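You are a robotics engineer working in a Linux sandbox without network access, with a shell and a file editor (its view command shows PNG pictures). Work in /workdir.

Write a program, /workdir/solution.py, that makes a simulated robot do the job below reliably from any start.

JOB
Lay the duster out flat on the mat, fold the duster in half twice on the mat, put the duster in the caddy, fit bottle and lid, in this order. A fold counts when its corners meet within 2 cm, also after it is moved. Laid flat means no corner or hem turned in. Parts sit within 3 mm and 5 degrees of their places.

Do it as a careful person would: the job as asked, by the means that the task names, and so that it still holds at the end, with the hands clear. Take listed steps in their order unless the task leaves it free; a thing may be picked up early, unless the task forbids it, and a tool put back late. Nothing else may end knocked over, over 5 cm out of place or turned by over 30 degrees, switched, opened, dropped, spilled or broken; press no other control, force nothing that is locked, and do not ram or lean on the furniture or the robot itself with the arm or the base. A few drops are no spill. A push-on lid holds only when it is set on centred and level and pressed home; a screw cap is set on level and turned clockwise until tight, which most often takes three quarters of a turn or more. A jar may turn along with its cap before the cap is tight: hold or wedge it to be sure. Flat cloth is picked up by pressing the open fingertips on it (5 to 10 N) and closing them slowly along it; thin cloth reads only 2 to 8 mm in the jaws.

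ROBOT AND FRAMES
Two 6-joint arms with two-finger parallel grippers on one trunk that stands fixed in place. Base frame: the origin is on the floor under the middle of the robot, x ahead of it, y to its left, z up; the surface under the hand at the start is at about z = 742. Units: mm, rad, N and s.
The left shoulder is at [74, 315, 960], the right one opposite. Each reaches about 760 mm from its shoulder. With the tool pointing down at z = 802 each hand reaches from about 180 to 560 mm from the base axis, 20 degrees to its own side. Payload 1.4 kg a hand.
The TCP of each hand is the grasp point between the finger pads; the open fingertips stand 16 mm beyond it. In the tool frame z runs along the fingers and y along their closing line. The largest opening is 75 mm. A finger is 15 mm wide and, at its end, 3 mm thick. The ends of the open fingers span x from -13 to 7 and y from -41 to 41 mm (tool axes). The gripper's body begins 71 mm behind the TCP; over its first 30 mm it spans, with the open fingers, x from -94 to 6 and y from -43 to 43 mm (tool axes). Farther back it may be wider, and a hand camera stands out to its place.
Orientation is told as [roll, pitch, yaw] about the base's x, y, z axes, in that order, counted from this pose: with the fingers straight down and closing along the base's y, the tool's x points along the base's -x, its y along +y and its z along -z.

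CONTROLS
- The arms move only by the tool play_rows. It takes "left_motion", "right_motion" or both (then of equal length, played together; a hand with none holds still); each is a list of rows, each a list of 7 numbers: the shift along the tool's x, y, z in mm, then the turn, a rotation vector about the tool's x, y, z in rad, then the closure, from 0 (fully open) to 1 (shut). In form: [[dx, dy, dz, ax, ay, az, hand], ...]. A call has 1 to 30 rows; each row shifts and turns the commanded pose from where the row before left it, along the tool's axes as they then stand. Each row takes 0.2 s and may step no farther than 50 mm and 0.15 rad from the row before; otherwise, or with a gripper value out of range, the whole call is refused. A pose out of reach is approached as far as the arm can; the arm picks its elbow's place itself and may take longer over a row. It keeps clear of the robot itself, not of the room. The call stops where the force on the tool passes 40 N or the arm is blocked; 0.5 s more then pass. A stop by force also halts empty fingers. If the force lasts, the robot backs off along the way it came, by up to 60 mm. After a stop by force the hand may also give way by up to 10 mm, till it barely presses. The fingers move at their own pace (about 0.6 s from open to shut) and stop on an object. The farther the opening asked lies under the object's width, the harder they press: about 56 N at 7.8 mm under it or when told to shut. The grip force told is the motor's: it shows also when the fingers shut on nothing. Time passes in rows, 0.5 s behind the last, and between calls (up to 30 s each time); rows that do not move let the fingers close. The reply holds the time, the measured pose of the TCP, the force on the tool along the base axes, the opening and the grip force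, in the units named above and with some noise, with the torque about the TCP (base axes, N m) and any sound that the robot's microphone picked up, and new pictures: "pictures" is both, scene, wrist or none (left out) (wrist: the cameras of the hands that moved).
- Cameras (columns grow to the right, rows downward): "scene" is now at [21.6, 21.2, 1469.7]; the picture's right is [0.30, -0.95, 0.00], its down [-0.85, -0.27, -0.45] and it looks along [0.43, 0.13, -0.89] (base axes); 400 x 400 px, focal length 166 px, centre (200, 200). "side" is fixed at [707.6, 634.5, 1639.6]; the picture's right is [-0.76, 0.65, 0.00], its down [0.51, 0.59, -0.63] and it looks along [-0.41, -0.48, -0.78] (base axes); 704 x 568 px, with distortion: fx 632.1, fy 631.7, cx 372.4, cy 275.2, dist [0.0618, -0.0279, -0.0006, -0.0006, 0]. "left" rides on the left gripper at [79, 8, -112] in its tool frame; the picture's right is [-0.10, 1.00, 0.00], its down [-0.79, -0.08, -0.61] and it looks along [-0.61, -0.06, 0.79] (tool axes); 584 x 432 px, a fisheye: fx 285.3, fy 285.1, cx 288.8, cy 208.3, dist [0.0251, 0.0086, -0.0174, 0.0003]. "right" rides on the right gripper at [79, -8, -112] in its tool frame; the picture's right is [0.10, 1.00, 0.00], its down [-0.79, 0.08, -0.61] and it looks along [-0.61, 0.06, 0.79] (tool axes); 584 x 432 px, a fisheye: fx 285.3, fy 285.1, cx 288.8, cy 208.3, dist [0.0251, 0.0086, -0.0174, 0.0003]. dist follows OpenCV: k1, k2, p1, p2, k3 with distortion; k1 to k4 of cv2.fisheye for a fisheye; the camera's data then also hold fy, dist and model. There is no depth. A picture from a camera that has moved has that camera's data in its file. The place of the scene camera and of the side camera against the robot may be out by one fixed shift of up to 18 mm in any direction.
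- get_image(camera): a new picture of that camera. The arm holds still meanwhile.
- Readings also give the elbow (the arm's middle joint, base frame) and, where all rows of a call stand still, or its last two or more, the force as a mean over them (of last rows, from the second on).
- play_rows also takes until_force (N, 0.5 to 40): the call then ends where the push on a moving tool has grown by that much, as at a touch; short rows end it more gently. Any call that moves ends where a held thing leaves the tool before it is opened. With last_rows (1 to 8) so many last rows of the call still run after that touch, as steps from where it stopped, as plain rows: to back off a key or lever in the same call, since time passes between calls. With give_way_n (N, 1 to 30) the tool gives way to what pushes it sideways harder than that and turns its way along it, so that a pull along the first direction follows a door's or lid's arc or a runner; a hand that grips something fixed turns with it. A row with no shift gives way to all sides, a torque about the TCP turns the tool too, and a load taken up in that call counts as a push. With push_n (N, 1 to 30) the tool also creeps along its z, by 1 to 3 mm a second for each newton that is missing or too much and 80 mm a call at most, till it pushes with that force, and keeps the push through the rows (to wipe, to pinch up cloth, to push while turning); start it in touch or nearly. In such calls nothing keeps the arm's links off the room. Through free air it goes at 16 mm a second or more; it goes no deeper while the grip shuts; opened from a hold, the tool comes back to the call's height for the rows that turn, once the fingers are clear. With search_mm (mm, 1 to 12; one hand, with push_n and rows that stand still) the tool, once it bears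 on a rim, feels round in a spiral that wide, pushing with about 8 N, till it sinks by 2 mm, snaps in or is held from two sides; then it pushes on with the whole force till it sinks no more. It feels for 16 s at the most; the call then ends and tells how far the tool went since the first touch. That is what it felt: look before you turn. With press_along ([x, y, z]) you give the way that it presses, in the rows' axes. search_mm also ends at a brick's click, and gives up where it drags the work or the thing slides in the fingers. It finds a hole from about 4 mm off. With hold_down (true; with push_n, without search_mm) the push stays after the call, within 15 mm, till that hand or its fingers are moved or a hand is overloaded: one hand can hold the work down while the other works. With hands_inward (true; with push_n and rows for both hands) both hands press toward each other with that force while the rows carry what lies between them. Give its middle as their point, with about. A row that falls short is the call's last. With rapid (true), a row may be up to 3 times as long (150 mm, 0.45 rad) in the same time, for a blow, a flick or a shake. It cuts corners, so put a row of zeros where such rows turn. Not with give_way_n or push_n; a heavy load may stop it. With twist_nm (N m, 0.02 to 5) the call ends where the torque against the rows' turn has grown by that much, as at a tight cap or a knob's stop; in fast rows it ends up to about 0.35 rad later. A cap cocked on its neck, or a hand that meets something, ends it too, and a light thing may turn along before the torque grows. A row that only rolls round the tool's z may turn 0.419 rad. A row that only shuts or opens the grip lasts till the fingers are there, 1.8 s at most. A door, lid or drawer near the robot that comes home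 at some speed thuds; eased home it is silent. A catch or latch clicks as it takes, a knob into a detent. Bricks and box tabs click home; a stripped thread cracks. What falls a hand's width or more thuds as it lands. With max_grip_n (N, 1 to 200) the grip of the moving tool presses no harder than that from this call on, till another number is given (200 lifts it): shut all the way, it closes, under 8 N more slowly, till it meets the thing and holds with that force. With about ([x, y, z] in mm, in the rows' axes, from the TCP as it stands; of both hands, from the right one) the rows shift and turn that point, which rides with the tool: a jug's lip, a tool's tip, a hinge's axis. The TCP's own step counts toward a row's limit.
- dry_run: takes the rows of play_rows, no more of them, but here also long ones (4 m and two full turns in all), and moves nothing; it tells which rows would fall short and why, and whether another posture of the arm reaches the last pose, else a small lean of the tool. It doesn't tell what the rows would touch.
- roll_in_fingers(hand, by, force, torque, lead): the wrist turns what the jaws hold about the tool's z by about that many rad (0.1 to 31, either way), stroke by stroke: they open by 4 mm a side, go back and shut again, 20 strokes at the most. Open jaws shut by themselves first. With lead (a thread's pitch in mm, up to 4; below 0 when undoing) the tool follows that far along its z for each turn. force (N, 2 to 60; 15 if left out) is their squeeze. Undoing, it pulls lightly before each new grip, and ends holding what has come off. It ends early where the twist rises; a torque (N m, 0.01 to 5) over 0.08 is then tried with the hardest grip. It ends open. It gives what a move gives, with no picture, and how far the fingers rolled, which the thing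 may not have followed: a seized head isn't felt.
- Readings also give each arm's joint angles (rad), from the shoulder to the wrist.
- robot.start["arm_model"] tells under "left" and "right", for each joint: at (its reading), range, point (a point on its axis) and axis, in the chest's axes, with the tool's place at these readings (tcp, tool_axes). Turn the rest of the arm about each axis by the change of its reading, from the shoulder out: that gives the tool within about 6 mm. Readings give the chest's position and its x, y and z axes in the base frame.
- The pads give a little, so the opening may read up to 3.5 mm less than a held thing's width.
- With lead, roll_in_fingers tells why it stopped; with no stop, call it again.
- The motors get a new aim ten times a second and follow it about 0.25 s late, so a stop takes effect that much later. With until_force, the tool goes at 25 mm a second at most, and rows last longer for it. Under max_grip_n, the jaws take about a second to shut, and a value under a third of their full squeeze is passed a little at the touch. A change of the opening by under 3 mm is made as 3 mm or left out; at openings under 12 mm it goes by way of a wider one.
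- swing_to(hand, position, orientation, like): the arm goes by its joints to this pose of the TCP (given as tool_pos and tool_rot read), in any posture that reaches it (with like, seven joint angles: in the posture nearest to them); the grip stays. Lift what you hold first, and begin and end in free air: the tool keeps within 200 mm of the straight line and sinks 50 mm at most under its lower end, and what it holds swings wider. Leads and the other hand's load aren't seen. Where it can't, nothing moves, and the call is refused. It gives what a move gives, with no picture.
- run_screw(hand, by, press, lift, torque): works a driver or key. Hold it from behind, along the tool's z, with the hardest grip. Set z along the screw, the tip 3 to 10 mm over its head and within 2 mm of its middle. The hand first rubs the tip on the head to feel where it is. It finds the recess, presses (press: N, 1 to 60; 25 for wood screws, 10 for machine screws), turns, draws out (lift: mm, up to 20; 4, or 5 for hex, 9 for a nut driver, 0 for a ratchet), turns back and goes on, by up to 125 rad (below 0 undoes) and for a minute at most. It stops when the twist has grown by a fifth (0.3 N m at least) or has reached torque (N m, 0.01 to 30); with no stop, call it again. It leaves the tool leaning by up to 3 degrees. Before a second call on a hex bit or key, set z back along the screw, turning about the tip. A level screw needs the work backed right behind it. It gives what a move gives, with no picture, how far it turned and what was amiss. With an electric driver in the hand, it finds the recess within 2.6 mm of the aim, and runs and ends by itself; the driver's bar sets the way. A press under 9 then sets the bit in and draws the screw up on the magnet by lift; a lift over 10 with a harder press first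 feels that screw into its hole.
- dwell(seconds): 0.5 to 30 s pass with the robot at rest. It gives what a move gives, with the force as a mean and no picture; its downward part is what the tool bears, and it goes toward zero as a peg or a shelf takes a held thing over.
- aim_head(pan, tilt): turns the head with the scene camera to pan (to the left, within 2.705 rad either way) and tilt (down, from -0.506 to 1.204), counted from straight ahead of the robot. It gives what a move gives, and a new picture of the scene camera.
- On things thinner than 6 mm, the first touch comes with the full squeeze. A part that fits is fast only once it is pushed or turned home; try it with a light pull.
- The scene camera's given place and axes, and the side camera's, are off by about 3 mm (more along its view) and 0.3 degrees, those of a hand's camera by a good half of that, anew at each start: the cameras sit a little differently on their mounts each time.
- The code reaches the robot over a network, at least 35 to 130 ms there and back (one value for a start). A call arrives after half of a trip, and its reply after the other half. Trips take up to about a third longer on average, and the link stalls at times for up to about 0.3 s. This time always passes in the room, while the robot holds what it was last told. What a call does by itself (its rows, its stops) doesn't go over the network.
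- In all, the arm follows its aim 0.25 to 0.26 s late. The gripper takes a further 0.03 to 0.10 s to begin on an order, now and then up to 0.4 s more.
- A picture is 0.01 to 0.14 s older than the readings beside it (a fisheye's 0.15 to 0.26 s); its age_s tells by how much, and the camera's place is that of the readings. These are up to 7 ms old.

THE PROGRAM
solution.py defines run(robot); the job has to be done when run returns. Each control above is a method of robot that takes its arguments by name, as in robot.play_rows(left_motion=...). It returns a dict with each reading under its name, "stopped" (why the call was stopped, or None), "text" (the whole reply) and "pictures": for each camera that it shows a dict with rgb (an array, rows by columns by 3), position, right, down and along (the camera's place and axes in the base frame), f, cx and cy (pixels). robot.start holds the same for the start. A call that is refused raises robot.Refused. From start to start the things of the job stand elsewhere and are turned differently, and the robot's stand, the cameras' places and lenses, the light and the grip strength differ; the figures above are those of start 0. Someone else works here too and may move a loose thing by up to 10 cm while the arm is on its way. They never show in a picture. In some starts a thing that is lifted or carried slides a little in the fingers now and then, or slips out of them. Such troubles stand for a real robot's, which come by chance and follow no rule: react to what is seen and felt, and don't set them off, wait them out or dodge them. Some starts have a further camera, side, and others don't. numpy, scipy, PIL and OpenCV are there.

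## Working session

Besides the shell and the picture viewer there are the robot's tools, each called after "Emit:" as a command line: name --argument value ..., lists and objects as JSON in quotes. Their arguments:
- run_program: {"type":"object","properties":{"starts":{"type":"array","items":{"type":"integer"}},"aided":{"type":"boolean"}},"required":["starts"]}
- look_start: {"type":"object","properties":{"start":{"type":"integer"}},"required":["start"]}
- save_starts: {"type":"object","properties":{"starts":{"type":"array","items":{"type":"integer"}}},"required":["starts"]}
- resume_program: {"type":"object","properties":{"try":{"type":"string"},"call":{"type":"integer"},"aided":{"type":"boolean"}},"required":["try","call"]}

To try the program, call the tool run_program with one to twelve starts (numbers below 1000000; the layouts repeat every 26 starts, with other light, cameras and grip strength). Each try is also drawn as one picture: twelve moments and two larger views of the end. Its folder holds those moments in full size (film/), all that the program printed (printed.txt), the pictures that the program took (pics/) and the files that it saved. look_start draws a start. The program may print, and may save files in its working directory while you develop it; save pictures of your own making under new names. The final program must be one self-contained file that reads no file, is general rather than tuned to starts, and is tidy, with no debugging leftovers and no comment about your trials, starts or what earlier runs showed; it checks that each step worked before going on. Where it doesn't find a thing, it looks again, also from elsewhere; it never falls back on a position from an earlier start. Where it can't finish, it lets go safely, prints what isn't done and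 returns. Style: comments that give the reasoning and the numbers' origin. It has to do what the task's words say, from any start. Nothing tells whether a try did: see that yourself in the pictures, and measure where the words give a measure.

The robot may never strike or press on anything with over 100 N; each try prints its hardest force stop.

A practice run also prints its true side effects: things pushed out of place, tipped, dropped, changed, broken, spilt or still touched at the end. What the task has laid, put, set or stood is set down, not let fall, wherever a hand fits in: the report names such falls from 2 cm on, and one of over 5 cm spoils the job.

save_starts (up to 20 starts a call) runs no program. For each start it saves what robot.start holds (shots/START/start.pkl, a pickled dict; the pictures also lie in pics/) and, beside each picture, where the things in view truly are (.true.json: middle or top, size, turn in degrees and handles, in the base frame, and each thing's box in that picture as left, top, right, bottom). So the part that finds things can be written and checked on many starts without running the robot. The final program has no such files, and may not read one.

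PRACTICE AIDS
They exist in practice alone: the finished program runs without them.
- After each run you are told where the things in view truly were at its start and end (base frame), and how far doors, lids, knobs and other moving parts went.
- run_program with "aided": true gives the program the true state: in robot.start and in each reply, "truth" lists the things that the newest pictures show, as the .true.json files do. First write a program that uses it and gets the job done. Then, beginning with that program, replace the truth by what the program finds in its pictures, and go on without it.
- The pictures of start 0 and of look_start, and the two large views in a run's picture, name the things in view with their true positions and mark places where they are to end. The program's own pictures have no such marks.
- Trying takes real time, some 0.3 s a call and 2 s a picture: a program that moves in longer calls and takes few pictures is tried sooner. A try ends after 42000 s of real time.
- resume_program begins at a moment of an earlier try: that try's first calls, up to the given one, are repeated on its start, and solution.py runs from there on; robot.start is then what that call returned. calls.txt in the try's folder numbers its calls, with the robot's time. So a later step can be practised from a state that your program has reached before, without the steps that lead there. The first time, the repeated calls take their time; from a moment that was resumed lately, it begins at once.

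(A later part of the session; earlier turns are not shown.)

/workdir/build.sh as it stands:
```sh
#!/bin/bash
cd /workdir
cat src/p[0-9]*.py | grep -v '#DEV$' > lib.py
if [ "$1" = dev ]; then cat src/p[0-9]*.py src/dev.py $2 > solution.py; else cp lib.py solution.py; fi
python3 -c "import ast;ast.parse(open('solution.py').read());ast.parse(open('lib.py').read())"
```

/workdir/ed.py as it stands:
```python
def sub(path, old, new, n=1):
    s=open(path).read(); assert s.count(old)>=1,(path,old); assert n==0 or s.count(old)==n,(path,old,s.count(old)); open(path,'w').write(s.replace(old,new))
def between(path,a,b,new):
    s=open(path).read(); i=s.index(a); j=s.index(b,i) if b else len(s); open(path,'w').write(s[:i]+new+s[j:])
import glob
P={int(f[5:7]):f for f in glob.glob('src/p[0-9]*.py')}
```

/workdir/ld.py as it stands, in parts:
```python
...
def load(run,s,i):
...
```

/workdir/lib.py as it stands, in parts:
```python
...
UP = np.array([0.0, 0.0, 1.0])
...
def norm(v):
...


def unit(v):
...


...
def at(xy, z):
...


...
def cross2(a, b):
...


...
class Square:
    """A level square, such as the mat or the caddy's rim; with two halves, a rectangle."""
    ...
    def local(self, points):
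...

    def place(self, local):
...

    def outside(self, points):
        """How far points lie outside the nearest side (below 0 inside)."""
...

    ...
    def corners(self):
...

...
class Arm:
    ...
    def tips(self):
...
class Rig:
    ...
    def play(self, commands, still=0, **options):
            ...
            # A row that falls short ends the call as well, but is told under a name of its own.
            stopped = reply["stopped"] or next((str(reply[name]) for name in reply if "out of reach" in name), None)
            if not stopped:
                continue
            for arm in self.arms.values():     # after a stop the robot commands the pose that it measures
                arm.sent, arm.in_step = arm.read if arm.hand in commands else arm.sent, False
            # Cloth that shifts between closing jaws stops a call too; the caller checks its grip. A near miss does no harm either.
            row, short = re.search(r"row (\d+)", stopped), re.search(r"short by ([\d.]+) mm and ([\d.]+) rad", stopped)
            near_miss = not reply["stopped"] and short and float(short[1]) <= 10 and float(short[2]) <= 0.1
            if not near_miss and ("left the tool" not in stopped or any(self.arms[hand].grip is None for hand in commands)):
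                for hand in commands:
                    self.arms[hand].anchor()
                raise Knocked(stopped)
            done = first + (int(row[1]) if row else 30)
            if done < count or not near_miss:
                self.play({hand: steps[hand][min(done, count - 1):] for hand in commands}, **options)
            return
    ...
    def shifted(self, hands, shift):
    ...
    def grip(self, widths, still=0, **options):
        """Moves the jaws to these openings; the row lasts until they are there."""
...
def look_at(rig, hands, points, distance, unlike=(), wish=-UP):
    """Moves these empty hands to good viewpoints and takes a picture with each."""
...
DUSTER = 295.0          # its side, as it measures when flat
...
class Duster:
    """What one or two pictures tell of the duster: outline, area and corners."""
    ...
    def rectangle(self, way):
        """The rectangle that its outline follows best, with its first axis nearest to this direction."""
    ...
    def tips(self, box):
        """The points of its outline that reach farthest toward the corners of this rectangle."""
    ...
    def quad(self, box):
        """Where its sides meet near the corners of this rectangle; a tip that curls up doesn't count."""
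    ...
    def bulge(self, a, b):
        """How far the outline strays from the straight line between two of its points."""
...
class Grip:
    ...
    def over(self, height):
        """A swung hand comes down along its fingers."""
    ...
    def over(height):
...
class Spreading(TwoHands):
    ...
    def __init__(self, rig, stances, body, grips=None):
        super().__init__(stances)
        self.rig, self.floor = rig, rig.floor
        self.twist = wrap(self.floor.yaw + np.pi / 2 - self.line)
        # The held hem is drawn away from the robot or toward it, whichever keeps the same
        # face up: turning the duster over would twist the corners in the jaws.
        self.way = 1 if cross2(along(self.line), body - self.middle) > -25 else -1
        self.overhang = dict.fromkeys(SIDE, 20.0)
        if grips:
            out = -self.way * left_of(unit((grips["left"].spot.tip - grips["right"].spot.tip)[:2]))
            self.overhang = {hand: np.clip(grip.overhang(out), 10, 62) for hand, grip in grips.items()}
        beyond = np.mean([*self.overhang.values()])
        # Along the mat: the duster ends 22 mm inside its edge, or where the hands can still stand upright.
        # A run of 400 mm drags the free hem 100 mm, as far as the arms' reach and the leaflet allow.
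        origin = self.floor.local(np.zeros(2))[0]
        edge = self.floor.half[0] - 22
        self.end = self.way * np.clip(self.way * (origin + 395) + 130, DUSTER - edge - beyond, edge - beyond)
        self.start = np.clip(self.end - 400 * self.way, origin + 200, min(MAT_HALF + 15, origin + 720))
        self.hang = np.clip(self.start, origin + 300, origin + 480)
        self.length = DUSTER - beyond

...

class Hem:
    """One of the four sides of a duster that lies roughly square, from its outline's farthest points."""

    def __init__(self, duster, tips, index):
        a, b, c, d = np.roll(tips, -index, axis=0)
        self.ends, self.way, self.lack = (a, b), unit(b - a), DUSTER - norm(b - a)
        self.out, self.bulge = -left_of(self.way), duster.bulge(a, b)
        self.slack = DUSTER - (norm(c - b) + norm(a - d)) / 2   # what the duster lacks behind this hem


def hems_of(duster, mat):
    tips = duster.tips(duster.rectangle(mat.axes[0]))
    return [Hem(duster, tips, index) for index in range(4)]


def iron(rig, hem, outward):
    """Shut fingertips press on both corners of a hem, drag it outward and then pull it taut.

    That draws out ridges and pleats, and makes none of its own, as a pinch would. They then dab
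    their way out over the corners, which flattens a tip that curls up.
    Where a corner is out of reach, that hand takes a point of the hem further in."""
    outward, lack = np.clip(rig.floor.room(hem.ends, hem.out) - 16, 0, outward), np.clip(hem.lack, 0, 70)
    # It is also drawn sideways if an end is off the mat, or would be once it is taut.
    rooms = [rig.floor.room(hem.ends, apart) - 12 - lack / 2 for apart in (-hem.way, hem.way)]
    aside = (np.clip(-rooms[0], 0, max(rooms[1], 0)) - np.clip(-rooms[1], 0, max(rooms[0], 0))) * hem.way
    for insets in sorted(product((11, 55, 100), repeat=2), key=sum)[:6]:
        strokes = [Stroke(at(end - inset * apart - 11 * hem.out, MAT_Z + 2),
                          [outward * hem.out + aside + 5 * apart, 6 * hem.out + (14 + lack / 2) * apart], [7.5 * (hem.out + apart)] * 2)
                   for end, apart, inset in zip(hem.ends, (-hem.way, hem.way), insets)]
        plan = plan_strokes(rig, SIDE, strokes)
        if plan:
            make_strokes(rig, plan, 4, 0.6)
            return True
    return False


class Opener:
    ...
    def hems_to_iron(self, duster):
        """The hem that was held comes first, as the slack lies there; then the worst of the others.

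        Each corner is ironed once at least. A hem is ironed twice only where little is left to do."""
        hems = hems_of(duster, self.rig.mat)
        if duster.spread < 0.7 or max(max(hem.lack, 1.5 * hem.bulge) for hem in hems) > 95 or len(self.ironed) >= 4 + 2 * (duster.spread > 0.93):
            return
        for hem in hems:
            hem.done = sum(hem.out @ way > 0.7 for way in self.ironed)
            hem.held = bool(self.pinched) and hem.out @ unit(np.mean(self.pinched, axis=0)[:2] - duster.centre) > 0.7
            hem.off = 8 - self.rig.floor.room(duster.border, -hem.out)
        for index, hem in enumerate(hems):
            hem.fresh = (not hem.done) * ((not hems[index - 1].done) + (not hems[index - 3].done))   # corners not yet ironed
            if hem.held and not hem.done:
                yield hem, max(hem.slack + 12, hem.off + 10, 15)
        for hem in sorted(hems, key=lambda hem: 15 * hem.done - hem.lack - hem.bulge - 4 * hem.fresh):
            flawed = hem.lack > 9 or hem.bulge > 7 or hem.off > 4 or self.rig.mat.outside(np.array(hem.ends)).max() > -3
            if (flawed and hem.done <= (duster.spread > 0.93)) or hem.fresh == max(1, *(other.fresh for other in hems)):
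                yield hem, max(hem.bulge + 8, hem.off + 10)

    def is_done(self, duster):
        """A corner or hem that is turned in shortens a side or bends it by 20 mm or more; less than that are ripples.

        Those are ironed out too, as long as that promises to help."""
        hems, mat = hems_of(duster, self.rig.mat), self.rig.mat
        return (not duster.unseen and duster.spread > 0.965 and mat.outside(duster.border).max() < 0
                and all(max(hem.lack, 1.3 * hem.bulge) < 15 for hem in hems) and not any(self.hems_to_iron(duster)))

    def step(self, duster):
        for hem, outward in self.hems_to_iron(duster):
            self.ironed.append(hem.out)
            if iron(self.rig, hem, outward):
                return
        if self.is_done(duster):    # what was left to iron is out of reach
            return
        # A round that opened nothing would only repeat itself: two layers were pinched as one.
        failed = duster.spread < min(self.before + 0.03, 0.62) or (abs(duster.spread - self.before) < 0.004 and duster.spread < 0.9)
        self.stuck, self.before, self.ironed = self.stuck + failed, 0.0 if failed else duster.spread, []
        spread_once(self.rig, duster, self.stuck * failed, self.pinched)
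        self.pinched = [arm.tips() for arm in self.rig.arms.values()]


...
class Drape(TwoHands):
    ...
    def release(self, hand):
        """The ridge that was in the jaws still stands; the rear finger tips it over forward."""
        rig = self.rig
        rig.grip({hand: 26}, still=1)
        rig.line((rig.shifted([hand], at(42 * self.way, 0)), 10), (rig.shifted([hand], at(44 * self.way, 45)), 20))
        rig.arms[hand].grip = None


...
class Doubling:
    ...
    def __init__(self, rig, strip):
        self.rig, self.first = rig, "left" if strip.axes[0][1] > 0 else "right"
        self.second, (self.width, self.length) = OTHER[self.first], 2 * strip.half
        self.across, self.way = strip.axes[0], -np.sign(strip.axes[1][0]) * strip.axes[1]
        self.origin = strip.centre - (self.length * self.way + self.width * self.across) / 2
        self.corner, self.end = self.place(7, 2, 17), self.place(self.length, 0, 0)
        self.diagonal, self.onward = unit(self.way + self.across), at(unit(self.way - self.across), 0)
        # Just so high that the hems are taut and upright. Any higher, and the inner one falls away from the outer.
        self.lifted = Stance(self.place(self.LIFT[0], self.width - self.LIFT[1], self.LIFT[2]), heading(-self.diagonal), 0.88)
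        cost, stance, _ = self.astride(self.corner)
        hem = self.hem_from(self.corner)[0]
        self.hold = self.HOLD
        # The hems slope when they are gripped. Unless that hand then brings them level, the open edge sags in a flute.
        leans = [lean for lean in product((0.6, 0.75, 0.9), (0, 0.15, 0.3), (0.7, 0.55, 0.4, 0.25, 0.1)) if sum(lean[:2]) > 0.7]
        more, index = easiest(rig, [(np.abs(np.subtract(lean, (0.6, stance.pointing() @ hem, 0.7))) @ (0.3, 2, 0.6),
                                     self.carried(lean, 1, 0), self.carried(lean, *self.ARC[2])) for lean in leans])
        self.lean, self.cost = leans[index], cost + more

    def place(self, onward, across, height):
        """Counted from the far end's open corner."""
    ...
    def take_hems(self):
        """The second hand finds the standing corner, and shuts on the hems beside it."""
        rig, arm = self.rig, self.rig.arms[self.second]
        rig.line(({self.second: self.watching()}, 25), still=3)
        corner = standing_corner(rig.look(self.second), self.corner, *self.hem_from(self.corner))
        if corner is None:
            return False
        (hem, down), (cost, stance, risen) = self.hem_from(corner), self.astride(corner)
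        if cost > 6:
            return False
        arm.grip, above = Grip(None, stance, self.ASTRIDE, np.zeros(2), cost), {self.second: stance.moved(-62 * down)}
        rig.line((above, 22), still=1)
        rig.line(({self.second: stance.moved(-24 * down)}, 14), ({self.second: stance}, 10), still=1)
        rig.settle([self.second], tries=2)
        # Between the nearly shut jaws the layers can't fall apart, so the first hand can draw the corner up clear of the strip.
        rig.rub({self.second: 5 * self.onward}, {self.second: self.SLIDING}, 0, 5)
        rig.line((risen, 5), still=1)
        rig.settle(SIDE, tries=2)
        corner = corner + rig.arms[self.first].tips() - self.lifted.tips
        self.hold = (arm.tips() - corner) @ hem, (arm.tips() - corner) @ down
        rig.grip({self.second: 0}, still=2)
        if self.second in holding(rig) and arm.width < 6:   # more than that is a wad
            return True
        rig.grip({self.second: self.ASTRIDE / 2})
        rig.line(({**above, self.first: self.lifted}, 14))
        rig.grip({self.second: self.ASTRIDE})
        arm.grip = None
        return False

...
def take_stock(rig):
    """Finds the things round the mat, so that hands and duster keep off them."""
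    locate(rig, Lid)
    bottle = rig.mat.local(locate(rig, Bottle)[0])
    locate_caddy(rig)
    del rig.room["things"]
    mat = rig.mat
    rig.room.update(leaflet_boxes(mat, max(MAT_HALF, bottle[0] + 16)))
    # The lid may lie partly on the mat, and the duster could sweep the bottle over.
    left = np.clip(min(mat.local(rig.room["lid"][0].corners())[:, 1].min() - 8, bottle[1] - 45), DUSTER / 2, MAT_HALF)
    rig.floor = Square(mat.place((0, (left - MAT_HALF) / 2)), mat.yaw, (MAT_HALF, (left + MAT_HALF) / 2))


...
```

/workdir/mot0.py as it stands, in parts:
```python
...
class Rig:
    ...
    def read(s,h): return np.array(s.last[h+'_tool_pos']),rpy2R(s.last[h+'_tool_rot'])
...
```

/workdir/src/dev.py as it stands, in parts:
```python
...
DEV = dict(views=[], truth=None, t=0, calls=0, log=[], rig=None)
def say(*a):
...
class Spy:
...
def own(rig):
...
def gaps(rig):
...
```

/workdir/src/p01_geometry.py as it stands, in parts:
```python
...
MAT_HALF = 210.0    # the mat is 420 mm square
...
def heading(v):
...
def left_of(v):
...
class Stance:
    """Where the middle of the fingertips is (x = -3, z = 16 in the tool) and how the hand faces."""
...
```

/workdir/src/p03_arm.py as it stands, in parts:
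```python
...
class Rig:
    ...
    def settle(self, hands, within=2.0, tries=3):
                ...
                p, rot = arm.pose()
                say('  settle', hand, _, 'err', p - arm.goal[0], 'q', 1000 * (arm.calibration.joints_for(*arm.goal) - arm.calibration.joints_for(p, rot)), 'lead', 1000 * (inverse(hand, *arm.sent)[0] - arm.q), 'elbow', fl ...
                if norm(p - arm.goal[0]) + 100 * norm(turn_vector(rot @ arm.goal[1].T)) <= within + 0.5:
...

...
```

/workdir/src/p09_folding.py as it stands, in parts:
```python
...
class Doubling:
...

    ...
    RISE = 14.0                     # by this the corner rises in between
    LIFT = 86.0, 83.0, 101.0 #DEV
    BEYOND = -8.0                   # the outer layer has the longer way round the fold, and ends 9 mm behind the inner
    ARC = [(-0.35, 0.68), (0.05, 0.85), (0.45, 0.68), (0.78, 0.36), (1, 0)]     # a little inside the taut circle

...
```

```bash
cd /workdir; cat > t97.py <<'EOF'
import sys,re,glob
from ld import *
for d in sorted(glob.glob('runs/050_start*')+glob.glob('runs/049_start*')):
    run,s=d.split('/')[1].split('_start')
    try: L=open(d+'/dev.txt').read().split('\n')
    except: continue
    last=[]
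    for k,l in enumerate(L):
        m=re.match(r'\[\d+ \d+s\] view (\d+)',l)
        if m: last=(last+[int(m[1])])[-2:]
        m=re.match(r'\[\d+ (\d+)s\] ROUND \d+ spread ([\d.]+)',l)
        if m and float(m[2])>0.945:
            vs=[load(run,s,i) for i in last]
            if not hasattr(vs[-1],'C'): continue
            du=Duster(vs,vs[0].mat.centre); box=du.rectangle(vs[0].mat.axes[0]); q=du.quad(box)
            miss=np.array([np.linalg.norm(du.border-c,axis=1).min() for c in q])
            C=vs[-1].C; idx=[np.linalg.norm(C[:,:2]-c,axis=1).argmin() for c in q]; C=C[idx]
            ql=DUSTER-np.linalg.norm(q-np.roll(q,-1,0),axis=1); tl=DUSTER-np.linalg.norm((C-np.roll(C,-1,0))[:,:2],axis=1)
            qb=[]
            for a,b in zip(q,np.roll(q,-1,0)):
                u=unit(b-a); x=(du.border-a)@u; y=cross2(u,du.border-a); sel=(x>25)&(x<norm(b-a)-25)&(np.abs(y)<60); qb.append(np.abs(y[sel]).max())
            hems=hems_of(du,vs[0].mat)
            acc=any('SKEW' in x for x in L[k:k+6])
            print(s,last[-1],'%.3f'%du.spread,'miss %2.0f'%miss.max(),'qlack',ql.round().astype(int),'true',tl.round().astype(int),'qbulge %2.0f'%max(qb),'| lack %.0f bulge %.0f'%(max(h.lack for h in hems),max(h.bulge for h in hems)),'ACC' if acc else '')
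EOF
python3 t97.py
```

```text
74 45 0.978 miss  7 qlack [5 2 4 6] true [ 6  2  7 10] qbulge  3 | lack 13 bulge 7 
74 47 0.979 miss  5 qlack [1 7 3 2] true [ 0  6  8 -1] qbulge  2 | lack 12 bulge 6 
74 49 0.997 miss  4 qlack [1 0 0 1] true [ 0  1  4 -1] qbulge  2 | lack 5 bulge 5 ACC
75 30 0.945 miss 12 qlack [0 6 8 5] true [ 9 17  5  2] qbulge 14 | lack 16 bulge 12 
75 32 0.970 miss  9 qlack [9 3 3 3] true [15 10 -1  1] qbulge  3 | lack 21 bulge 8 
75 34 0.982 miss 10 qlack [2 0 5 3] true [ 8 10  2  3] qbulge  3 | lack 13 bulge 8 
75 36 0.984 miss  7 qlack [2 0 3 4] true [9 8 0 3] qbulge  3 | lack 15 bulge 12 
75 38 0.989 miss  9 qlack [0 1 1 1] true [ 6 10 -1  0] qbulge  4 | lack 13 bulge 12 
75 44 0.956 miss 10 qlack [16  2  5  4] true [18  9 -1  0] qbulge  9 | lack 24 bulge 10 
75 46 0.983 miss  9 qlack [4 0 6 1] true [7 9 1 2] qbulge  2 | lack 14 bulge 10 
75 48 0.966 miss 11 qlack [8 2 4 8] true [12  9 -2  7] qbulge  2 | lack 18 bulge 9 
75 50 0.969 miss  6 qlack [4 3 8 4] true [ 9 10  2  3] qbulge  3 | lack 10 bulge 11 
75 52 0.979 miss  8 qlack [10  2  4  1] true [13  5 -2  1] qbulge  2 | lack 20 bulge 8 
75 54 0.985 miss 10 qlack [3 0 4 3] true [8 8 0 3] qbulge  3 | lack 14 bulge 10 ACC
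76 51 0.946 miss 14 qlack [11 11  9  8] true [17 16 22 16] qbulge  4 | lack 24 bulge 16 
76 53 0.964 miss 13 qlack [ 5  3 11  8] true [ 3 12 24 22] qbulge  3 | lack 25 bulge 15 
76 59 0.947 miss 12 qlack [10  3 12 11] true [10 12 28 22] qbulge  5 | lack 29 bulge 12 
76 61 0.979 miss 14 qlack [0 5 9 3] true [ 3 12 26 16] qbulge  2 | lack 26 bulge 16 
76 63 0.974 miss  9 qlack [2 5 7 4] true [ 5 13 23 14] qbulge  3 | lack 18 bulge 7 
77 22 0.970 miss  4 qlack [3 8 9 0] true [ 4  8 10  0] qbulge  6 | lack 15 bulge 6 
77 24 0.969 miss  5 qlack [ 1  4 14  0] true [ 1  3 16 -2] qbulge 10 | lack 19 bulge 9 
77 26 0.969 miss  6 qlack [10  5  3  0] true [ 9  9  1 -2] qbulge  6 | lack 14 bulge 9 
77 28 0.989 miss  5 qlack [ 5  4  1 -1] true [ 8  4  0 -2] qbulge  2 | lack 11 bulge 6 
77 30 0.995 miss  3 qlack [ 3  1 -1  1] true [ 2  1 -1  0] qbulge  2 | lack 5 bulge 4 
77 34 0.965 miss  4 qlack [21  0  8  3] true [20  3 10 -2] qbulge  7 | lack 24 bulge 9 
77 36 0.991 miss  5 qlack [14 -1  0 -2] true [14  1 -2 -2] qbulge  3 | lack 19 bulge 6 
77 38 0.998 miss  5 qlack [ 2  0  4 -2] true [-1  0  3  0] qbulge  3 | lack 8 bulge 6 
77 40 0.995 miss  5 qlack [ 6  2  0 -2] true [ 6 -1  0 -1] qbulge  4 | lack 11 bulge 9 
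77 42 0.995 miss  4 qlack [ 3 -1  2  1] true [ 1 -3  3  1] qbulge  3 | lack 7 bulge 4 ACC
78 21 0.953 miss 12 qlack [12  0  2 31] true [21  0  1 34] qbulge  9 | lack 49 bulge 20 
78 23 0.956 miss 15 qlack [3 5 3 7] true [15  4  2 14] qbulge 11 | lack 21 bulge 14 
78 25 0.959 miss  8 qlack [16  0  4  9] true [18 -1  1 19] qbulge  5 | lack 23 bulge 10 
78 29 0.985 miss  7 qlack [5 0 0 7] true [ 9 -1 -1  8] qbulge  3 | lack 13 bulge 7 ACC
78 62 0.977 miss  7 qlack [2 9 3 0] true [ 4 11 14  3] qbulge  5 | lack 18 bulge 8 
78 64 0.967 miss 11 qlack [5 6 7 7] true [ 2  6 15  8] qbulge  7 | lack 16 bulge 15 
78 66 0.986 miss  7 qlack [ 4  5 -1  2] true [ 2  2 13  3] qbulge  4 | lack 10 bulge 9 
78 68 0.978 miss  3 qlack [3 1 4 6] true [2 2 7 7] qbulge  3 | lack 10 bulge 5 
78 70 0.990 miss  7 qlack [2 3 1 0] true [1 3 3 0] qbulge  3 | lack 10 bulge 8 
78 72 0.982 miss  4 qlack [5 2 1 5] true [ 3 -1  2  6] qbulge  3 | lack 8 bulge 6 ACC
79 23 0.979 miss  3 qlack [ 2 -1  5 10] true [4 0 1 9] qbulge  4 | lack 13 bulge 6 
79 25 0.984 miss  4 qlack [ 3 -1  5  7] true [2 0 1 6] qbulge  3 | lack 10 bulge 5 
79 27 1.003 miss  3 qlack [ 0  0  1 -2] true [-1  3 -1 -4] qbulge  2 | lack 5 bulge 3 ACC
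79 81 0.952 miss 11 qlack [ 8  3 12 17] true [ 3  1 14 39] qbulge  7 | lack 31 bulge 18 
79 83 0.972 miss  7 qlack [ 3  4  4 11] true [ 1  4 16 22] qbulge  6 | lack 15 bulge 11 
79 85 0.979 miss  7 qlack [ 3  0  4 13] true [ 1 -1 10 21] qbulge  6 | lack 20 bulge 12 
79 87 0.973 miss 14 qlack [ 4  4  7 10] true [ 2 -2 20 27] qbulge  7 | lack 25 bulge 18 
80 21 0.950 miss  4 qlack [ 4  4 11 14] true [ 5  0 12 13] qbulge  5 | lack 17 bulge 6 
80 23 0.961 miss  3 qlack [6 7 6 4] true [5 3 4 0] qbulge  4 | lack 10 bulge 4 
80 25 0.984 miss  4 qlack [1 0 5 4] true [ 0 -1  2  2] qbulge  4 | lack 7 bulge 4 ACC
80 65 0.959 miss  9 qlack [13 20  2  3] true [24 28  5  0] qbulge  7 | lack 36 bulge 10 
80 67 0.986 miss  4 qlack [2 4 3 4] true [0 1 6 2] qbulge  3 | lack 8 bulge 4 
80 69 0.978 miss  4 qlack [8 6 4 3] true [ 3  4  3 -1] qbulge  4 | lack 9 bulge 4 
80 71 0.986 miss  4 qlack [3 5 4 6] true [1 1 7 2] qbulge  4 | lack 11 bulge 5 
80 73 0.993 miss  4 qlack [4 3 3 0] true [ 1  1  3 -1] qbulge  2 | lack 9 bulge 5 ACC
81 33 0.958 miss  3 qlack [3 6 7 6] true [-2  2  3  7] qbulge 10 | lack 11 bulge 9 
81 35 0.981 miss  3 qlack [2 0 3 7] true [-2 -1  0  7] qbulge  3 | lack 10 bulge 4 
81 39 0.980 miss  3 qlack [4 3 1 2] true [ 1 -1  1  2] qbulge  6 | lack 7 bulge 7 
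81 41 0.976 miss  4 qlack [2 2 4 4] true [ 4 -1  3  1] qbulge  3 | lack 7 bulge 4 ACC
82 24 0.955 miss  5 qlack [ 2  7 19  5] true [ 1  3 21  5] qbulge  6 | lack 25 bulge 8 
82 26 0.977 miss  4 qlack [1 4 1 9] true [ 2 -2  0  7] qbulge  3 | lack 11 bulge 4 
82 28 0.984 miss  6 qlack [1 0 2 5] true [-1  1  1  6] qbulge  3 | lack 10 bulge 5 
82 30 0.987 miss  5 qlack [1 4 3 1] true [0 4 1 1] qbulge  2 | lack 10 bulge 5 
82 32 0.986 miss  4 qlack [0 2 3 6] true [-1  0 -1  4] qbulge  2 | lack 9 bulge 5 ACC
83 39 0.964 miss 12 qlack [ 2  5 16  0] true [ 2  8 28 15] qbulge  5 | lack 35 bulge 13 
83 41 0.980 miss  8 qlack [3 2 3 8] true [ 5  2  8 14] qbulge  2 | lack 16 bulge 9 
83 51 0.952 miss 13 qlack [17  8  1  0] true [20 28  2  1] qbulge 11 | lack 31 bulge 14 
83 53 0.959 miss 10 qlack [ 4 11  2  0] true [ 7 24  2  2] qbulge 16 | lack 18 bulge 9 
83 55 0.969 miss 12 qlack [4 3 4 3] true [ 7 12  6  4] qbulge 10 | lack 17 bulge 12 
83 63 0.954 miss 11 qlack [25  2  0 -1] true [31 10 -2  1] qbulge  8 | lack 37 bulge 9 
83 65 0.977 miss 12 qlack [ 5  4  9 -2] true [ 9 13  7  1] qbulge  4 | lack 19 bulge 13 
83 67 0.993 miss 12 qlack [4 0 2 0] true [10 11 -1  3] qbulge  3 | lack 17 bulge 12 
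84 27 0.949 miss 12 qlack [15  7  6  5] true [16 17 17  2] qbulge  6 | lack 19 bulge 13 
84 29 0.991 miss  6 qlack [3 1 2 5] true [3 2 7 4] qbulge  2 | lack 7 bulge 5 ACC
85 22 0.947 miss  6 qlack [15  3  2 17] true [29  2  5 -3] qbulge 12 | lack 30 bulge 20 
85 24 0.966 miss  5 qlack [10  4  4 15] true [17  4  7 -1] qbulge  7 | lack 19 bulge 11 
85 26 0.960 miss  4 qlack [17  0  0 11] true [24  1  0  1] qbulge  4 | lack 25 bulge 8 
85 28 0.963 miss  4 qlack [10  3  1  9] true [18  3  1 -4] qbulge  3 | lack 20 bulge 6 
85 36 0.965 miss  6 qlack [ 2  1  5 -2] true [ 0 10  2 -4] qbulge 17 | lack 13 bulge 17 
85 38 0.988 miss  3 qlack [7 0 2 4] true [ 9  0 -3 -1] qbulge  2 | lack 11 bulge 4 
85 40 1.002 miss  4 qlack [-1  1  1  2] true [ 1  0 -1 -2] qbulge  2 | lack 4 bulge 4 ACC
```

```bash
cd /workdir; cat > pp.py <<'EOF'
from ed import *
# 1
sub(P[9],"    LIFT = 86.0, 83.0, 101.0 #DEV\n","")
sub(P[9],"""        # Just so high that the hems are taut and upright. Any higher, and the inner one falls away from the outer.
        self.lifted = Stance(self.place(self.LIFT[0], self.width - self.LIFT[1], self.LIFT[2]), heading(-self.diagonal), 0.88)""",
"""        # The hems are then just taut and upright. Any higher, and the inner one would fall away from the outer.
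        self.lifted = Stance(self.place(86, self.width - 83, 101), heading(-self.diagonal), 0.88)""")
s=open(P[3]).read().split('\n'); open(P[3],'w').write('\n'.join(l for l in s if "say('  settle'" not in l))
sub(P[9],"rig.grip({self.second: 0}, still=2)","rig.grip({self.second: 0})")
# 2
between(P[8],"class Hem:","def iron(",'''class Hem:
    """One of the four sides of a duster that lies roughly square, between its outline's farthest points."""

    def __init__(self, duster, tips, corners):
        a, b, c, d = tips
        self.ends, self.way, self.lack = (a, b), unit(b - a), DUSTER - norm(b - a)
        self.out, self.bulge = -left_of(self.way), duster.bulge(a, b)
        self.slack = DUSTER - (norm(c - b) + norm(a - d)) / 2   # what the duster lacks behind this hem
        self.flaw, self.cut = max(self.lack, self.bulge), 0.0
        # A tip may keep a slight curl however it is pressed. Where the hems' lines meet is then the better measure.
        if duster.spread > 0.955:
            line = Square(corners[:2].mean(0), heading(corners[1] - corners[0]), (norm(corners[1] - corners[0]) / 2, 60))
            points = np.abs(line.local(duster.border))
            self.flaw = max(DUSTER - 2 * line.half[0], points[np.all(points < line.half - (25, 0), axis=1), 1].max())
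            self.cut = max(np.linalg.norm(duster.border - corner, axis=1).min() for corner in corners[:2])


def hems_of(duster, mat):
    box = duster.rectangle(mat.axes[0])
    return [Hem(duster, *(np.roll(points, -index, axis=0) for points in (duster.tips(box), duster.quad(box)))) for index in range(4)]


''')
sub(P[8],"flawed = hem.lack > 9 or hem.bulge > 7 or hem.off > 4","flawed = hem.flaw > 7 or hem.cut > 13 or hem.off > 4")
sub(P[8],"key=lambda hem: 15 * hem.done - hem.lack - hem.bulge - 4 * hem.fresh)","key=lambda hem: 15 * hem.done - 1.5 * hem.flaw - 4 * hem.fresh)")
between(P[8],'        """A corner or hem that is turned in shortens','    def step(','''        """The least that can turn in is 21 mm of the weave: that cuts 15 mm off a corner, or 20 off a side.

        Less than that are ripples. Those are ironed out too, as long as that promises to help."""
        hems, mat = hems_of(duster, self.rig.mat), self.rig.mat
        say('flat?', 'flaw', np.array([h.flaw for h in hems]), 'cut', np.array([h.cut for h in hems]), 'out', float(mat.outside(duster.border).max()), 'yaw', heading(hems[0].way)) #DEV
        return (not duster.unseen and duster.spread > 0.962 and mat.outside(duster.border).max() < 2
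                and all(max(hem.flaw, hem.cut) < 13 for hem in hems) and not any(self.hems_to_iron(duster)))

''')
# 3
sub(P[10],"""    # The lid may lie partly on the mat, and the duster could sweep the bottle over.
""","""    # The lid may lie partly on the mat, the duster could sweep the bottle over, and the hands can't work under the chest.
""")
sub(P[10],"""    rig.floor = Square(mat.place((0, (left - MAT_HALF) / 2)), mat.yaw, (MAT_HALF, (left + MAT_HALF) / 2))""",
"""    low, high = np.array([max(225 - mat.centre[0], -MAT_HALF), -MAT_HALF]), np.array([MAT_HALF, left])
    rig.floor = Square(mat.place((low + high) / 2), mat.yaw, (high - low) / 2)""")
sub(P[8],"min(MAT_HALF + 15, origin + 720)","min(self.floor.half[0] + 15, origin + 720)")
sub(P[3],"float(short[1]) <= 10 and float(short[2]) <= 0.1","float(short[1]) <= 20 and float(short[2]) <= 0.11")
EOF
python3 pp.py; grep -n "floor" src/*.py | grep -v "#DEV" | cut -c1-190; sed -n '/^class Square/,/^class Stance/p' src/p01_geometry.py | head -60; grep -n "SHORT" runs/050_start*/dev.txt | cut -c1-330
```

```text
src/p03_arm.py:205:        self.floor = None   # the part of the mat that is clear of other things
src/p07_pinching.py:277:        shift = at(rig.floor.nearest(middle, 130) - middle[:2], 0)
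src/p07_pinching.py:279:        up = max(1020 - middle[2], 0) * UP if rig.floor.outside(middle) > 20 else 0 * UP
src/p08_opening.py:9:    return Square(rig.floor.nearest((410, 0), DUSTER / 2 + 22), rig.floor.yaw, DUSTER / 2)
src/p08_opening.py:15:    rig.follow([poses_of(rig.shifted(hands, at(ahead * rig.floor.axes[0], up))) for ahead, up in np.repeat(beats, 2, axis=0)],
src/p08_opening.py:21:    floor, stance = rig.floor, rig.arms[hand].stance
src/p08_opening.py:22:    near, wide = max(floor.local(np.array([310.0, 0.0]))[0], -150), SIDE[hand] * (floor.half[1] - 30)
src/p08_opening.py:23:    start, end, middle = floor.place((near + 150, -wide)), floor.place((near, wide)), work_square(rig).centre
src/p08_opening.py:48:        self.rig, self.floor = rig, rig.floor
src/p08_opening.py:49:        self.twist = wrap(self.floor.yaw + np.pi / 2 - self.line)
src/p08_opening.py:60:        origin = self.floor.local(np.zeros(2))[0]
src/p08_opening.py:61:        edge = self.floor.half[0] - 22
src/p08_opening.py:63:        self.start = np.clip(self.end - 400 * self.way, origin + 200, min(self.floor.half[0] + 15, origin + 720))
src/p08_opening.py:74:        play = max(self.floor.half[1] - 30 - max(width, DUSTER) / 2, 0)
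src/p08_opening.py:75:        middle = self.floor.place((ahead, np.clip(self.floor.local(np.zeros(2))[1], -play, play)))
src/p08_opening.py:89:            stance = stance.moved(at(self.way * (DUSTER - self.length - self.overhang[hand]) * self.floor.axes[0], 0))
src/p08_opening.py:122:        back, out = at(-way * self.floor.axes[0], 0), at(self.floor.axes[1], 0)
src/p08_opening.py:268:        rig.line(({OTHER[free]: rig.arms[OTHER[free]].stance.moved(15 * UP).swung(-0.3 * SIDE[OTHER[free]] * rig.floor.axes[1])}, 10))
src/p08_opening.py:304:    outward, lack = np.clip(rig.floor.room(hem.ends, hem.out) - 16, 0, outward), np.clip(hem.lack, 0, 70)
src/p08_opening.py:306:    rooms = [rig.floor.room(hem.ends, apart) - 12 - lack / 2 for apart in (-hem.way, hem.way)]
src/p08_opening.py:339:            hem.off = 8 - self.rig.floor.room(duster.border, -hem.out)
src/p09_folding.py:37:            if rig.floor.outside(hems).max() < 20 and hems[:, 0].min() > 235:
src/p09_folding.py:289:    near_right, far_right, far_left, near_left = duster.quad(duster.rectangle(rig.floor.axes[0]))
src/p09_folding.py:313:    for slant in rig.floor.yaw + np.array(SLANTS):
src/p09_folding.py:315:        for centre in {tuple(rig.floor.nearest(wish, extent - 5).round()) for wish in product((415, 430, 445), (-110, -50, 0, 50, 110))}:
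src/p10_parts_work.py:198:    rig.floor = Square(mat.place((low + high) / 2), mat.yaw, (high - low) / 2)
src/p10_parts_work.py:369:    places = [rig.floor.nearest((x, y), min(part.radius, LID_HALF) + 15) for x in range(300, 601, 50) for y in range(-100, 151, 50)]
src/p10_parts_work.py:378:        place = rig.floor.nearest((400, 60 * SIDE[hand]), 90)
runs/050_start75/dev.txt:264:[428 872s] SHORT [] gap 469.42 [[-0.429, -0.12, 1.914, 1.195, 1.486, -0.366], [0.052, 0.862, 1.497, 0.816, 1.547, -0.065]]
runs/050_start79/dev.txt:133:[217 458s] SHORT ["row 1 (row 1: the arm can't take that pose from this posture; short by 0.0 mm and 0.052 rad)"] gap 3.29 [[0.794, 0.435, 2.407, -0.289, 1.716, -1.07], [0.742, 0.464, 2.569, -0.607, 1.253, -1.638]]
runs/050_start80/dev.txt:147:[244 518s] SHORT [] gap 44.90 [[-0.179, 0.008, 2.522, 0.371, 0.993, -1.263], [0.911, 1.232, 0.791, 0.777, 1.037, -0.894]]
runs/050_start81/dev.txt:23:[42 98s] SHORT [] gap 157.29 [[0.597, 1.171, 0.881, 0.817, 1.079, -1.104], [0.039, 0.017, 2.546, 0.313, 1.05, -1.139]]
runs/050_start81/dev.txt:42:[71 151s] SHORT [] gap 10.77 [[0.344, 1.098, 1.01, 0.855, 1.376, -0.886], [0.643, 0.966, 1.286, 0.883, 1.549, -0.097]]
runs/050_start81/dev.txt:118:[234 500s] SHORT ["row 5 (row 5: the arm would meet the robot's body; short by 16.0 mm and 0.052 rad)"] gap 30.51 [[1.098, 0.881, 1.436, 0.652, 1.031, -1.329], [0.225, 1.068, 1.097, 0.964, 1.576, 1.098]]
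runs/050_start81/dev.txt:141:[264 559s] SHORT ['row 4 (row 4: the arm would meet the other arm; short by 17.0 mm and 0.105 rad)'] gap 3.01 [[0.962, 0.496, 1.771, 0.472, 1.895, -0.103], [0.34, 1.34, 0.624, 0.91, 1.12, 0.478]]
runs/050_start81/dev.txt:143:[265 561s] SHORT ['row 4 (row 4: the arm would meet the other arm; short by 14.0 mm and 0.052 rad)'] gap 5.51 [[0.962, 0.494, 1.772, 0.475, 1.895, -0.123], [0.332, 1.339, 0.643, 0.986, 1.013, 0.478]]
runs/050_start83/dev.txt:209:[374 840s] SHORT ["row 3 (row 3: the arm would meet the robot's body; short by 11.0 mm and 0.052 rad)"] gap 25.85 [[0.606, 1.201, 0.828, 0.829, 1.554, -0.016], [0.92, 0.473, 2.177, 0.339, 1.186, -1.42]]
runs/050_start83/dev.txt:228:[404 893s] SHORT ["row 1 (row 1: the arm would meet the robot's body; short by 19.0 mm and 0.07 rad)"] gap 20.67 [[0.608, 1.227, 0.792, 0.751, 1.556, -0.02], [0.949, 0.474, 2.167, 0.37, 1.292, -1.363]]
```

```bash
cd /workdir; grep -n "class Square" -A48 src/p01_geometry.py; sed -n 135,146p runs/050_start81/dev.txt | cut -c1-250; cat mock.py | head -50
```

```text
[254 539s] drape [430.  50.] twist 1.49 way [-17.5 -98.5] run 160 width 249.19 cost 2.28
[256 542s] view 44 draped_side   [[407, 122, 771], [419, 126, 772], [381, -161, 772], [371, -159, 771]] 0.10
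[260 553s] view 45 laid left 0 [0. 0. 0. 0. 0. 0.] [[308, 117, 743], [303, 143, 752], [590, 69, 748], [587, 76, 743]] 0.45
[260 553s]   tips left [298.2  20.6 756.8] w 1.90
[261 553s] view 46 laid right 0 [0. 0. 0. 0. 0. 0.] [[308, 117, 743], [303, 143, 751], [590, 69, 748], [587, 76, 743]] 0.45
[261 553s]   tips right [541.8 -21.9 754.3] w 2.30
[264 559s] SHORT ['row 4 (row 4: the arm would meet the other arm; short by 17.0 mm and 0.105 rad)'] gap 3.01 [[0.962, 0.496, 1.771, 0.472, 1.895, -0.103], [0.34, 1.34, 0.624, 0.91, 1.12, 0.478]]
[264 559s] FAILED row 4 (row 4: the arm would meet the other arm; short by 17.0 mm and 0.105 rad)
[265 561s] SHORT ['row 4 (row 4: the arm would meet the other arm; short by 14.0 mm and 0.052 rad)'] gap 5.51 [[0.962, 0.494, 1.772, 0.475, 1.895, -0.123], [0.332, 1.339, 0.643, 0.986, 1.013, 0.478]]
[265 561s] FAILED retreat row 4 (row 4: the arm would meet the other arm; short by 14.0 mm and 0.052 rad)
[273 575s] INSTEP left [-13.5  -6.2 -14.7]
[275 577s] INSTEP right [-7.  -1.7 -2.9]
"""Kinematic stand-in for smoke tests: python3 mock.py START"""
import sys,os,pickle,json,glob,runpy,numpy as np,cv2
from scipy.spatial.transform import Rotation
import lib
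from lib import *
class Refused(Exception): pass
class Mock:
    Refused=Refused
    def __init__(s,n):
        s.start=pickle.load(open(f'/workdir/shots/{n}/start.pkl','rb')); s.t=0; s.T={}; s.start['pictures'].pop('side',None)
        for f in glob.glob(f'/workdir/shots/{n}/pics/*.true.json'):
            j=json.load(open(f)); j=j if isinstance(j,list) else [v for v in j.values() if isinstance(v,list)][0]
            for t in j: s.T[t['name']+('T' if 'top' in t else '')]=t
        s.start['truth']=list(s.T.values()); s.mat=Square(s.T['matT']['top'],0,210)
        s.pose={h:(np.array(s.start[h+'_tool_pos']),Rotation.from_euler('xyz',s.start[h+'_tool_rot']).as_matrix()@FINGERS_DOWN) for h in SIDE}
        s.w={h:75. for h in SIDE}; s.held={h:False for h in SIDE}; s.scene=s.start['pictures']['scene']; s.k=0
        c=np.array(s.T['duster']['centre'][:2]); w=s.mat.nearest((430,0),165)
        s.shapes=[c+np.array([(-60,-60),(10,-110),(60,-30),(50,70),(-10,100),(-60,40)]),
                  w+np.array([(150,-150),(150,150),(-20,60),(-150,-150)]), w+np.array([(147,-147),(147,147),(-125,135),(-105,0),(-125,-135)]),
                  w+np.array([(147,-147),(147,147),(-147,147),(-147,-147)]), w+np.array([(0,-150),(0,150),(-150,150),(-150,-150)]),w+np.array([(0,-150),(0,0),(-150,0),(-150,-150)]),w+np.array([(0,0),(0,1),(1,0)])]
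        s.poly=s.shapes[0]; s.part={}; s.was={}; s.open={h:True for h in SIDE}
    def reply(s,**k):
        if s.k>=3:
            if not hasattr(s,'own') or s.k==3: s.own=np.c_[s.shapes[3],[744]*4]
            o=s.own.copy()
            for h in SIDE:
                if s.held[h]:
                    near=np.linalg.norm(s.own[:,:2]-s.at[h][:2],axis=1)<70; o[near]+=s.pose[h][0]-s.at[h]
            s.T['duster']['own_corners']=o.tolist()
        r=dict(t=s.t,stopped=None,text='',pictures={},truth=list(s.T.values()))
        for h in SIDE:
            p,R=s.pose[h]; r[h+'_tool_pos']=p.tolist(); r[h+'_tool_rot']=Rotation.from_matrix(R@FINGERS_DOWN).as_euler('xyz').tolist(); r[h+'_width']=s.w[h]; r[h+'_force']=[0,0,0]; r[h+'_finger_force']=0.; r[h+'_joint angles']=[0]*7
        if all(s.held.values()) and s.pose['left'][0][2]>1000:
            d=s.pose['left'][0]-s.pose['right'][0]; over=max(norm(d)-275,0)/2
            for h in SIDE: r[h+'_tool_pos']=(s.pose[h][0]-SIDE[h]*unit(d)*over).tolist()
        r.update(k); return r
    def play_rows(s,**k):
        for h in SIDE:
            rows=k.get(h+'_motion')
            if not rows: continue
            assert len(rows)<=30
            for r in rows:
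                m=3 if k.get('rapid') else 1
                assert norm(r[:3])<=50*m and norm(r[3:6])<=.15*m and 0<=r[6]<=1,r
                p,R=s.pose[h]; s.pose[h]=p+R@r[:3],R@turn(r[3:6]); w=75*(1-r[6])
                if norm((s.pose[h][0]-p)[:2])>9 and s.held[h] and 775<p[2]: s.dir=unit((s.pose[h][0]-p)[:2])
                if w<2.5 and s.w[h]>2.6 and p[2]<790 and s.open[h]: s.held[h]=True; s.__dict__.setdefault('at',{})[h]=p.copy(); s.high=0
                if w<1 and not any(s.held.values()) and p[2]<765 and s.k==2 and not s.open[h] and s.t>s.__dict__.setdefault('ti',s.t)+20: s.k=3; s.poly=s.shapes[3]
                s.open[h]=w>2.5
                if w>9 and s.held[h]:
```

```bash
cd /workdir; cat > pp.py <<'EOF'
from ed import *
sub(P[10],"max(225 - mat.centre[0], -MAT_HALF)","max(232 - mat.centre[0], -MAT_HALF)")
sub(P[9],"""        rig.line((rig.shifted([hand], at(42 * self.way, 0)), 10), (rig.shifted([hand], at(44 * self.way, 45)), 20))
""","""        rig.line(*[(rig.shifted([hand], at(onward * self.way, up)), step) for onward, up, step in ((42, 0, 10), (44, 45, 20), (-30, 90, 30))])
""")
EOF
python3 pp.py; cat > e23.py <<'EOF'
_run, _in, _fold0 = run, lies_in_caddy, folded
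def close_looks(rig, hand, corner, out, label, n=1):
    for wish, distance in ((-UP, 200), (unit(at(-out, -0.5)), 170))[:n]:
        pts = np.array([corner + at(d, 0) for d in ((0, 0), (30, 0), (-30, 0), (0, 30), (0, -30))]) - at(15 * out, 0)
        try: look_at(rig, [hand], pts, distance, wish=wish); say('CLOSE', label, len(DEV['views']) - 1)
        except Knocked: raise
        except Failed as f: say('no close look', f)
def lies_in_caddy(rig, way):
    seen = _in(rig, way); good = gaps(rig).max() < 21; say('VERDICT seen', seen, 'true', gaps(rig).max(), DEV['V'])
    close_looks(rig, 'right', own(rig).mean(0), unit(rig.caddy.axes[1] - rig.caddy.axes[0]), 'caddy')
    DEV['V'] = dict(smooth=1 - DEV['V']['smooth'])
    return good or DEV['t'] > 680
def folded(duster, way, folds):
    rig = DEV['rig']; box = _fold0(duster, way, folds); rough = duster.rectangle(way)
    if rig.mat.outside(duster.centre) > 0 or folds == 1: return box
    if gaps(rig).max() < 60: close_looks(rig, 'left', at(rough.place(rough.half * (-1, 1)), 748), unit(rough.axes[1] - rough.axes[0]), 'packet', 2)
    if box is None and gaps(rig).max() < 30: say('ACCEPTED by truth'); return rough
    if gaps(rig).max() > 34: say('REJECTED by truth', box is not None); return None
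    return box
def run(robot):
    DEV['limit'] = 900; DEV['V'] = dict(smooth=DEV['var'] % 2)
    try: _run(Spy(robot))
    except TimeUp: say('TIME UP')
EOF
./build.sh dev e23.py; for s in 0 4 9; do timeout 280 python3 mock.py $s 2>&1 | tail -4; done; cat mres2.py | head -30
```

```text
laid [421.67073062  -1.92785435] [-0.16589043 -0.98614419] [-0.12060272 -0.99270085]
while handling the duster: the first fold is not neat
laid [310.20997607  66.23948958] [-9.99999797e-01 -6.37011469e-04] [-0.99984484 -0.01761526]
0 ended 900.6000000000007
laid [419.117678    -3.56866914] [-0.17626363 -0.984343  ] [ 0.02985055 -0.99955437]
while handling the duster: the first fold is not neat
laid [498.81552708  -0.51941424] [0.99850486 0.0546631 ] [ 0.99959183 -0.02856885]
4 ended 900.2000000000021
laid [459.51992484  -4.4365335 ] [-0.19513856 -0.98077568] [-0.36991908 -0.92906398]
while handling the duster: the first fold is not neat
laid [556.62922742 118.25877832] [0.99988289 0.01530395] [ 0.99888582 -0.04719227]
9 ended 901.8000000000011
"""mock resume: python3 mres.py START statefile x y yaw"""
import sys,os,numpy as np,mock
from mock import *
n=int(sys.argv[1]); d='/tmp/mock_res'; os.system(f'rm -rf {d}; mkdir {d}'); m=Mock(n); os.chdir(d)
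G={'__name__':'sol'}; exec(compile(open('/workdir/solution.py').read(),'/workdir/solution.py','exec'),G)
rig=G['load_state'](sys.argv[2],None); m.mat=Square(rig.mat.centre,rig.mat.yaw,210)
for h,a in rig.arms.items(): m.pose[h]=a.sent
m.k=5; b=Square([float(x) for x in sys.argv[3:5]],float(sys.argv[5]),(int(sys.argv[6]) if len(sys.argv)>6 else 72,73)); m.poly=b.corners(); m.own=np.c_[m.poly[[3,3,3,3]],[744]*4]; m.T['duster']['own_corners']=m.own.tolist(); m.start.update(m.reply(pictures=m.start['pictures']))
L=G['load_state']
def load(p,r):
    rig=L(p,r)
    for a in rig.arms.values(): a.calibration=G['Calibration'](a.hand); a.calibration.mean[:]=0; a.calibration.cov*=1e-6
    return rig
G['load_state']=load; G['find_caddy']=lambda *a:G['Square'](m.T['caddyT']['top'],0,96.3)
G['run'](m); os.system(r"grep -v 'view\|  tips' dev.txt | cut -c1-220")
```

```bash
cd /workdir; ./build.sh dev x3.py; timeout 250 python3 mres2.py 2 /workdir/runs/050_start80/state_1_172.pkl 442 48 4.63 73 2>&1 | tail -12 | cut -c1-160; ./build.sh dev e23.py; cp -r src old/src_052
```

```text
[0 0s] doubling right cost 2.12 lean (0.9, 0, 0.55) origin [596.7 108.3] way [-99.7   7.9]
[1 2s] AT before moving [0, 1] [[80, 3, 2], [80, 3, 2]] static [[80, 3, 2], [80, 3, 2]] A [[24, 143, -3]] B [[35, -36, 60]] w 75.00 64.00 F 
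[6 10s] AT lifted moving [0, 1] [[80, 3, 2], [80, 3, 2]] static [[80, 3, 2], [80, 3, 2]] A [[89, 60, 106]] B [[35, -36, 60]] w 4.60 64.00 F  [[7, 2, 17]]
[11 18s] AT astride moving [0, 1] [[80, 3, 2], [80, 3, 2]] static [[80, 3, 2], [80, 3, 2]] A [[89, 60, 106]] B [[42, 42, 33]] w 4.60 64.00 F  err [0.0, -1.0, 4.
[12 20s] AT loose moving [0, 1] [[80, 3, 2], [80, 3, 2]] static [[80, 3, 2], [80, 3, 2]] A [[89, 60, 106]] B [[43, 34, 34]] w 4.60 14.00 F 
[16 24s] AT slid moving [0, 1] [[80, 3, 2], [80, 3, 2]] static [[80, 3, 2], [80, 3, 2]] A [[94, 48, 127]] B [[38, 12, 27]] w 4.60 14.00 F  [14.6 33.2]
[17 24s] AT shut moving [0, 1] [[80, 3, 2], [80, 3, 2]] static [[80, 3, 2], [80, 3, 2]] A [[94, 48, 127]] B [[38, 12, 27]] w 4.60 4.60 F 
[19 29s] AT top moving [0, 1] [[200, 16, 91], [200, 16, 91]] static [[200, 16, 91], [200, 16, 91]] A [[159, 126, 127]] B [[155, 15, 110]] w 4.60 4.60 F ([0.0, 0
[23 36s] AT laid moving [0, 1] [[315, 11, -10], [315, 11, -10]] static [[315, 11, -10], [315, 11, -10]] A [[280, 133, 11]] B [[262, 10, 12]] w 4.60 4.60 F ([0.0
[27 41s] AT after moving [0, 1] [[80, 3, 2], [80, 3, 2]] static [[80, 3, 2], [80, 3, 2]] A [[296, 123, 119]] B [[278, 19, 116]] w 26.00 26.00 F 
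[27 41s] GAPS [0. 0. 0. 0. 0. 0.]
```

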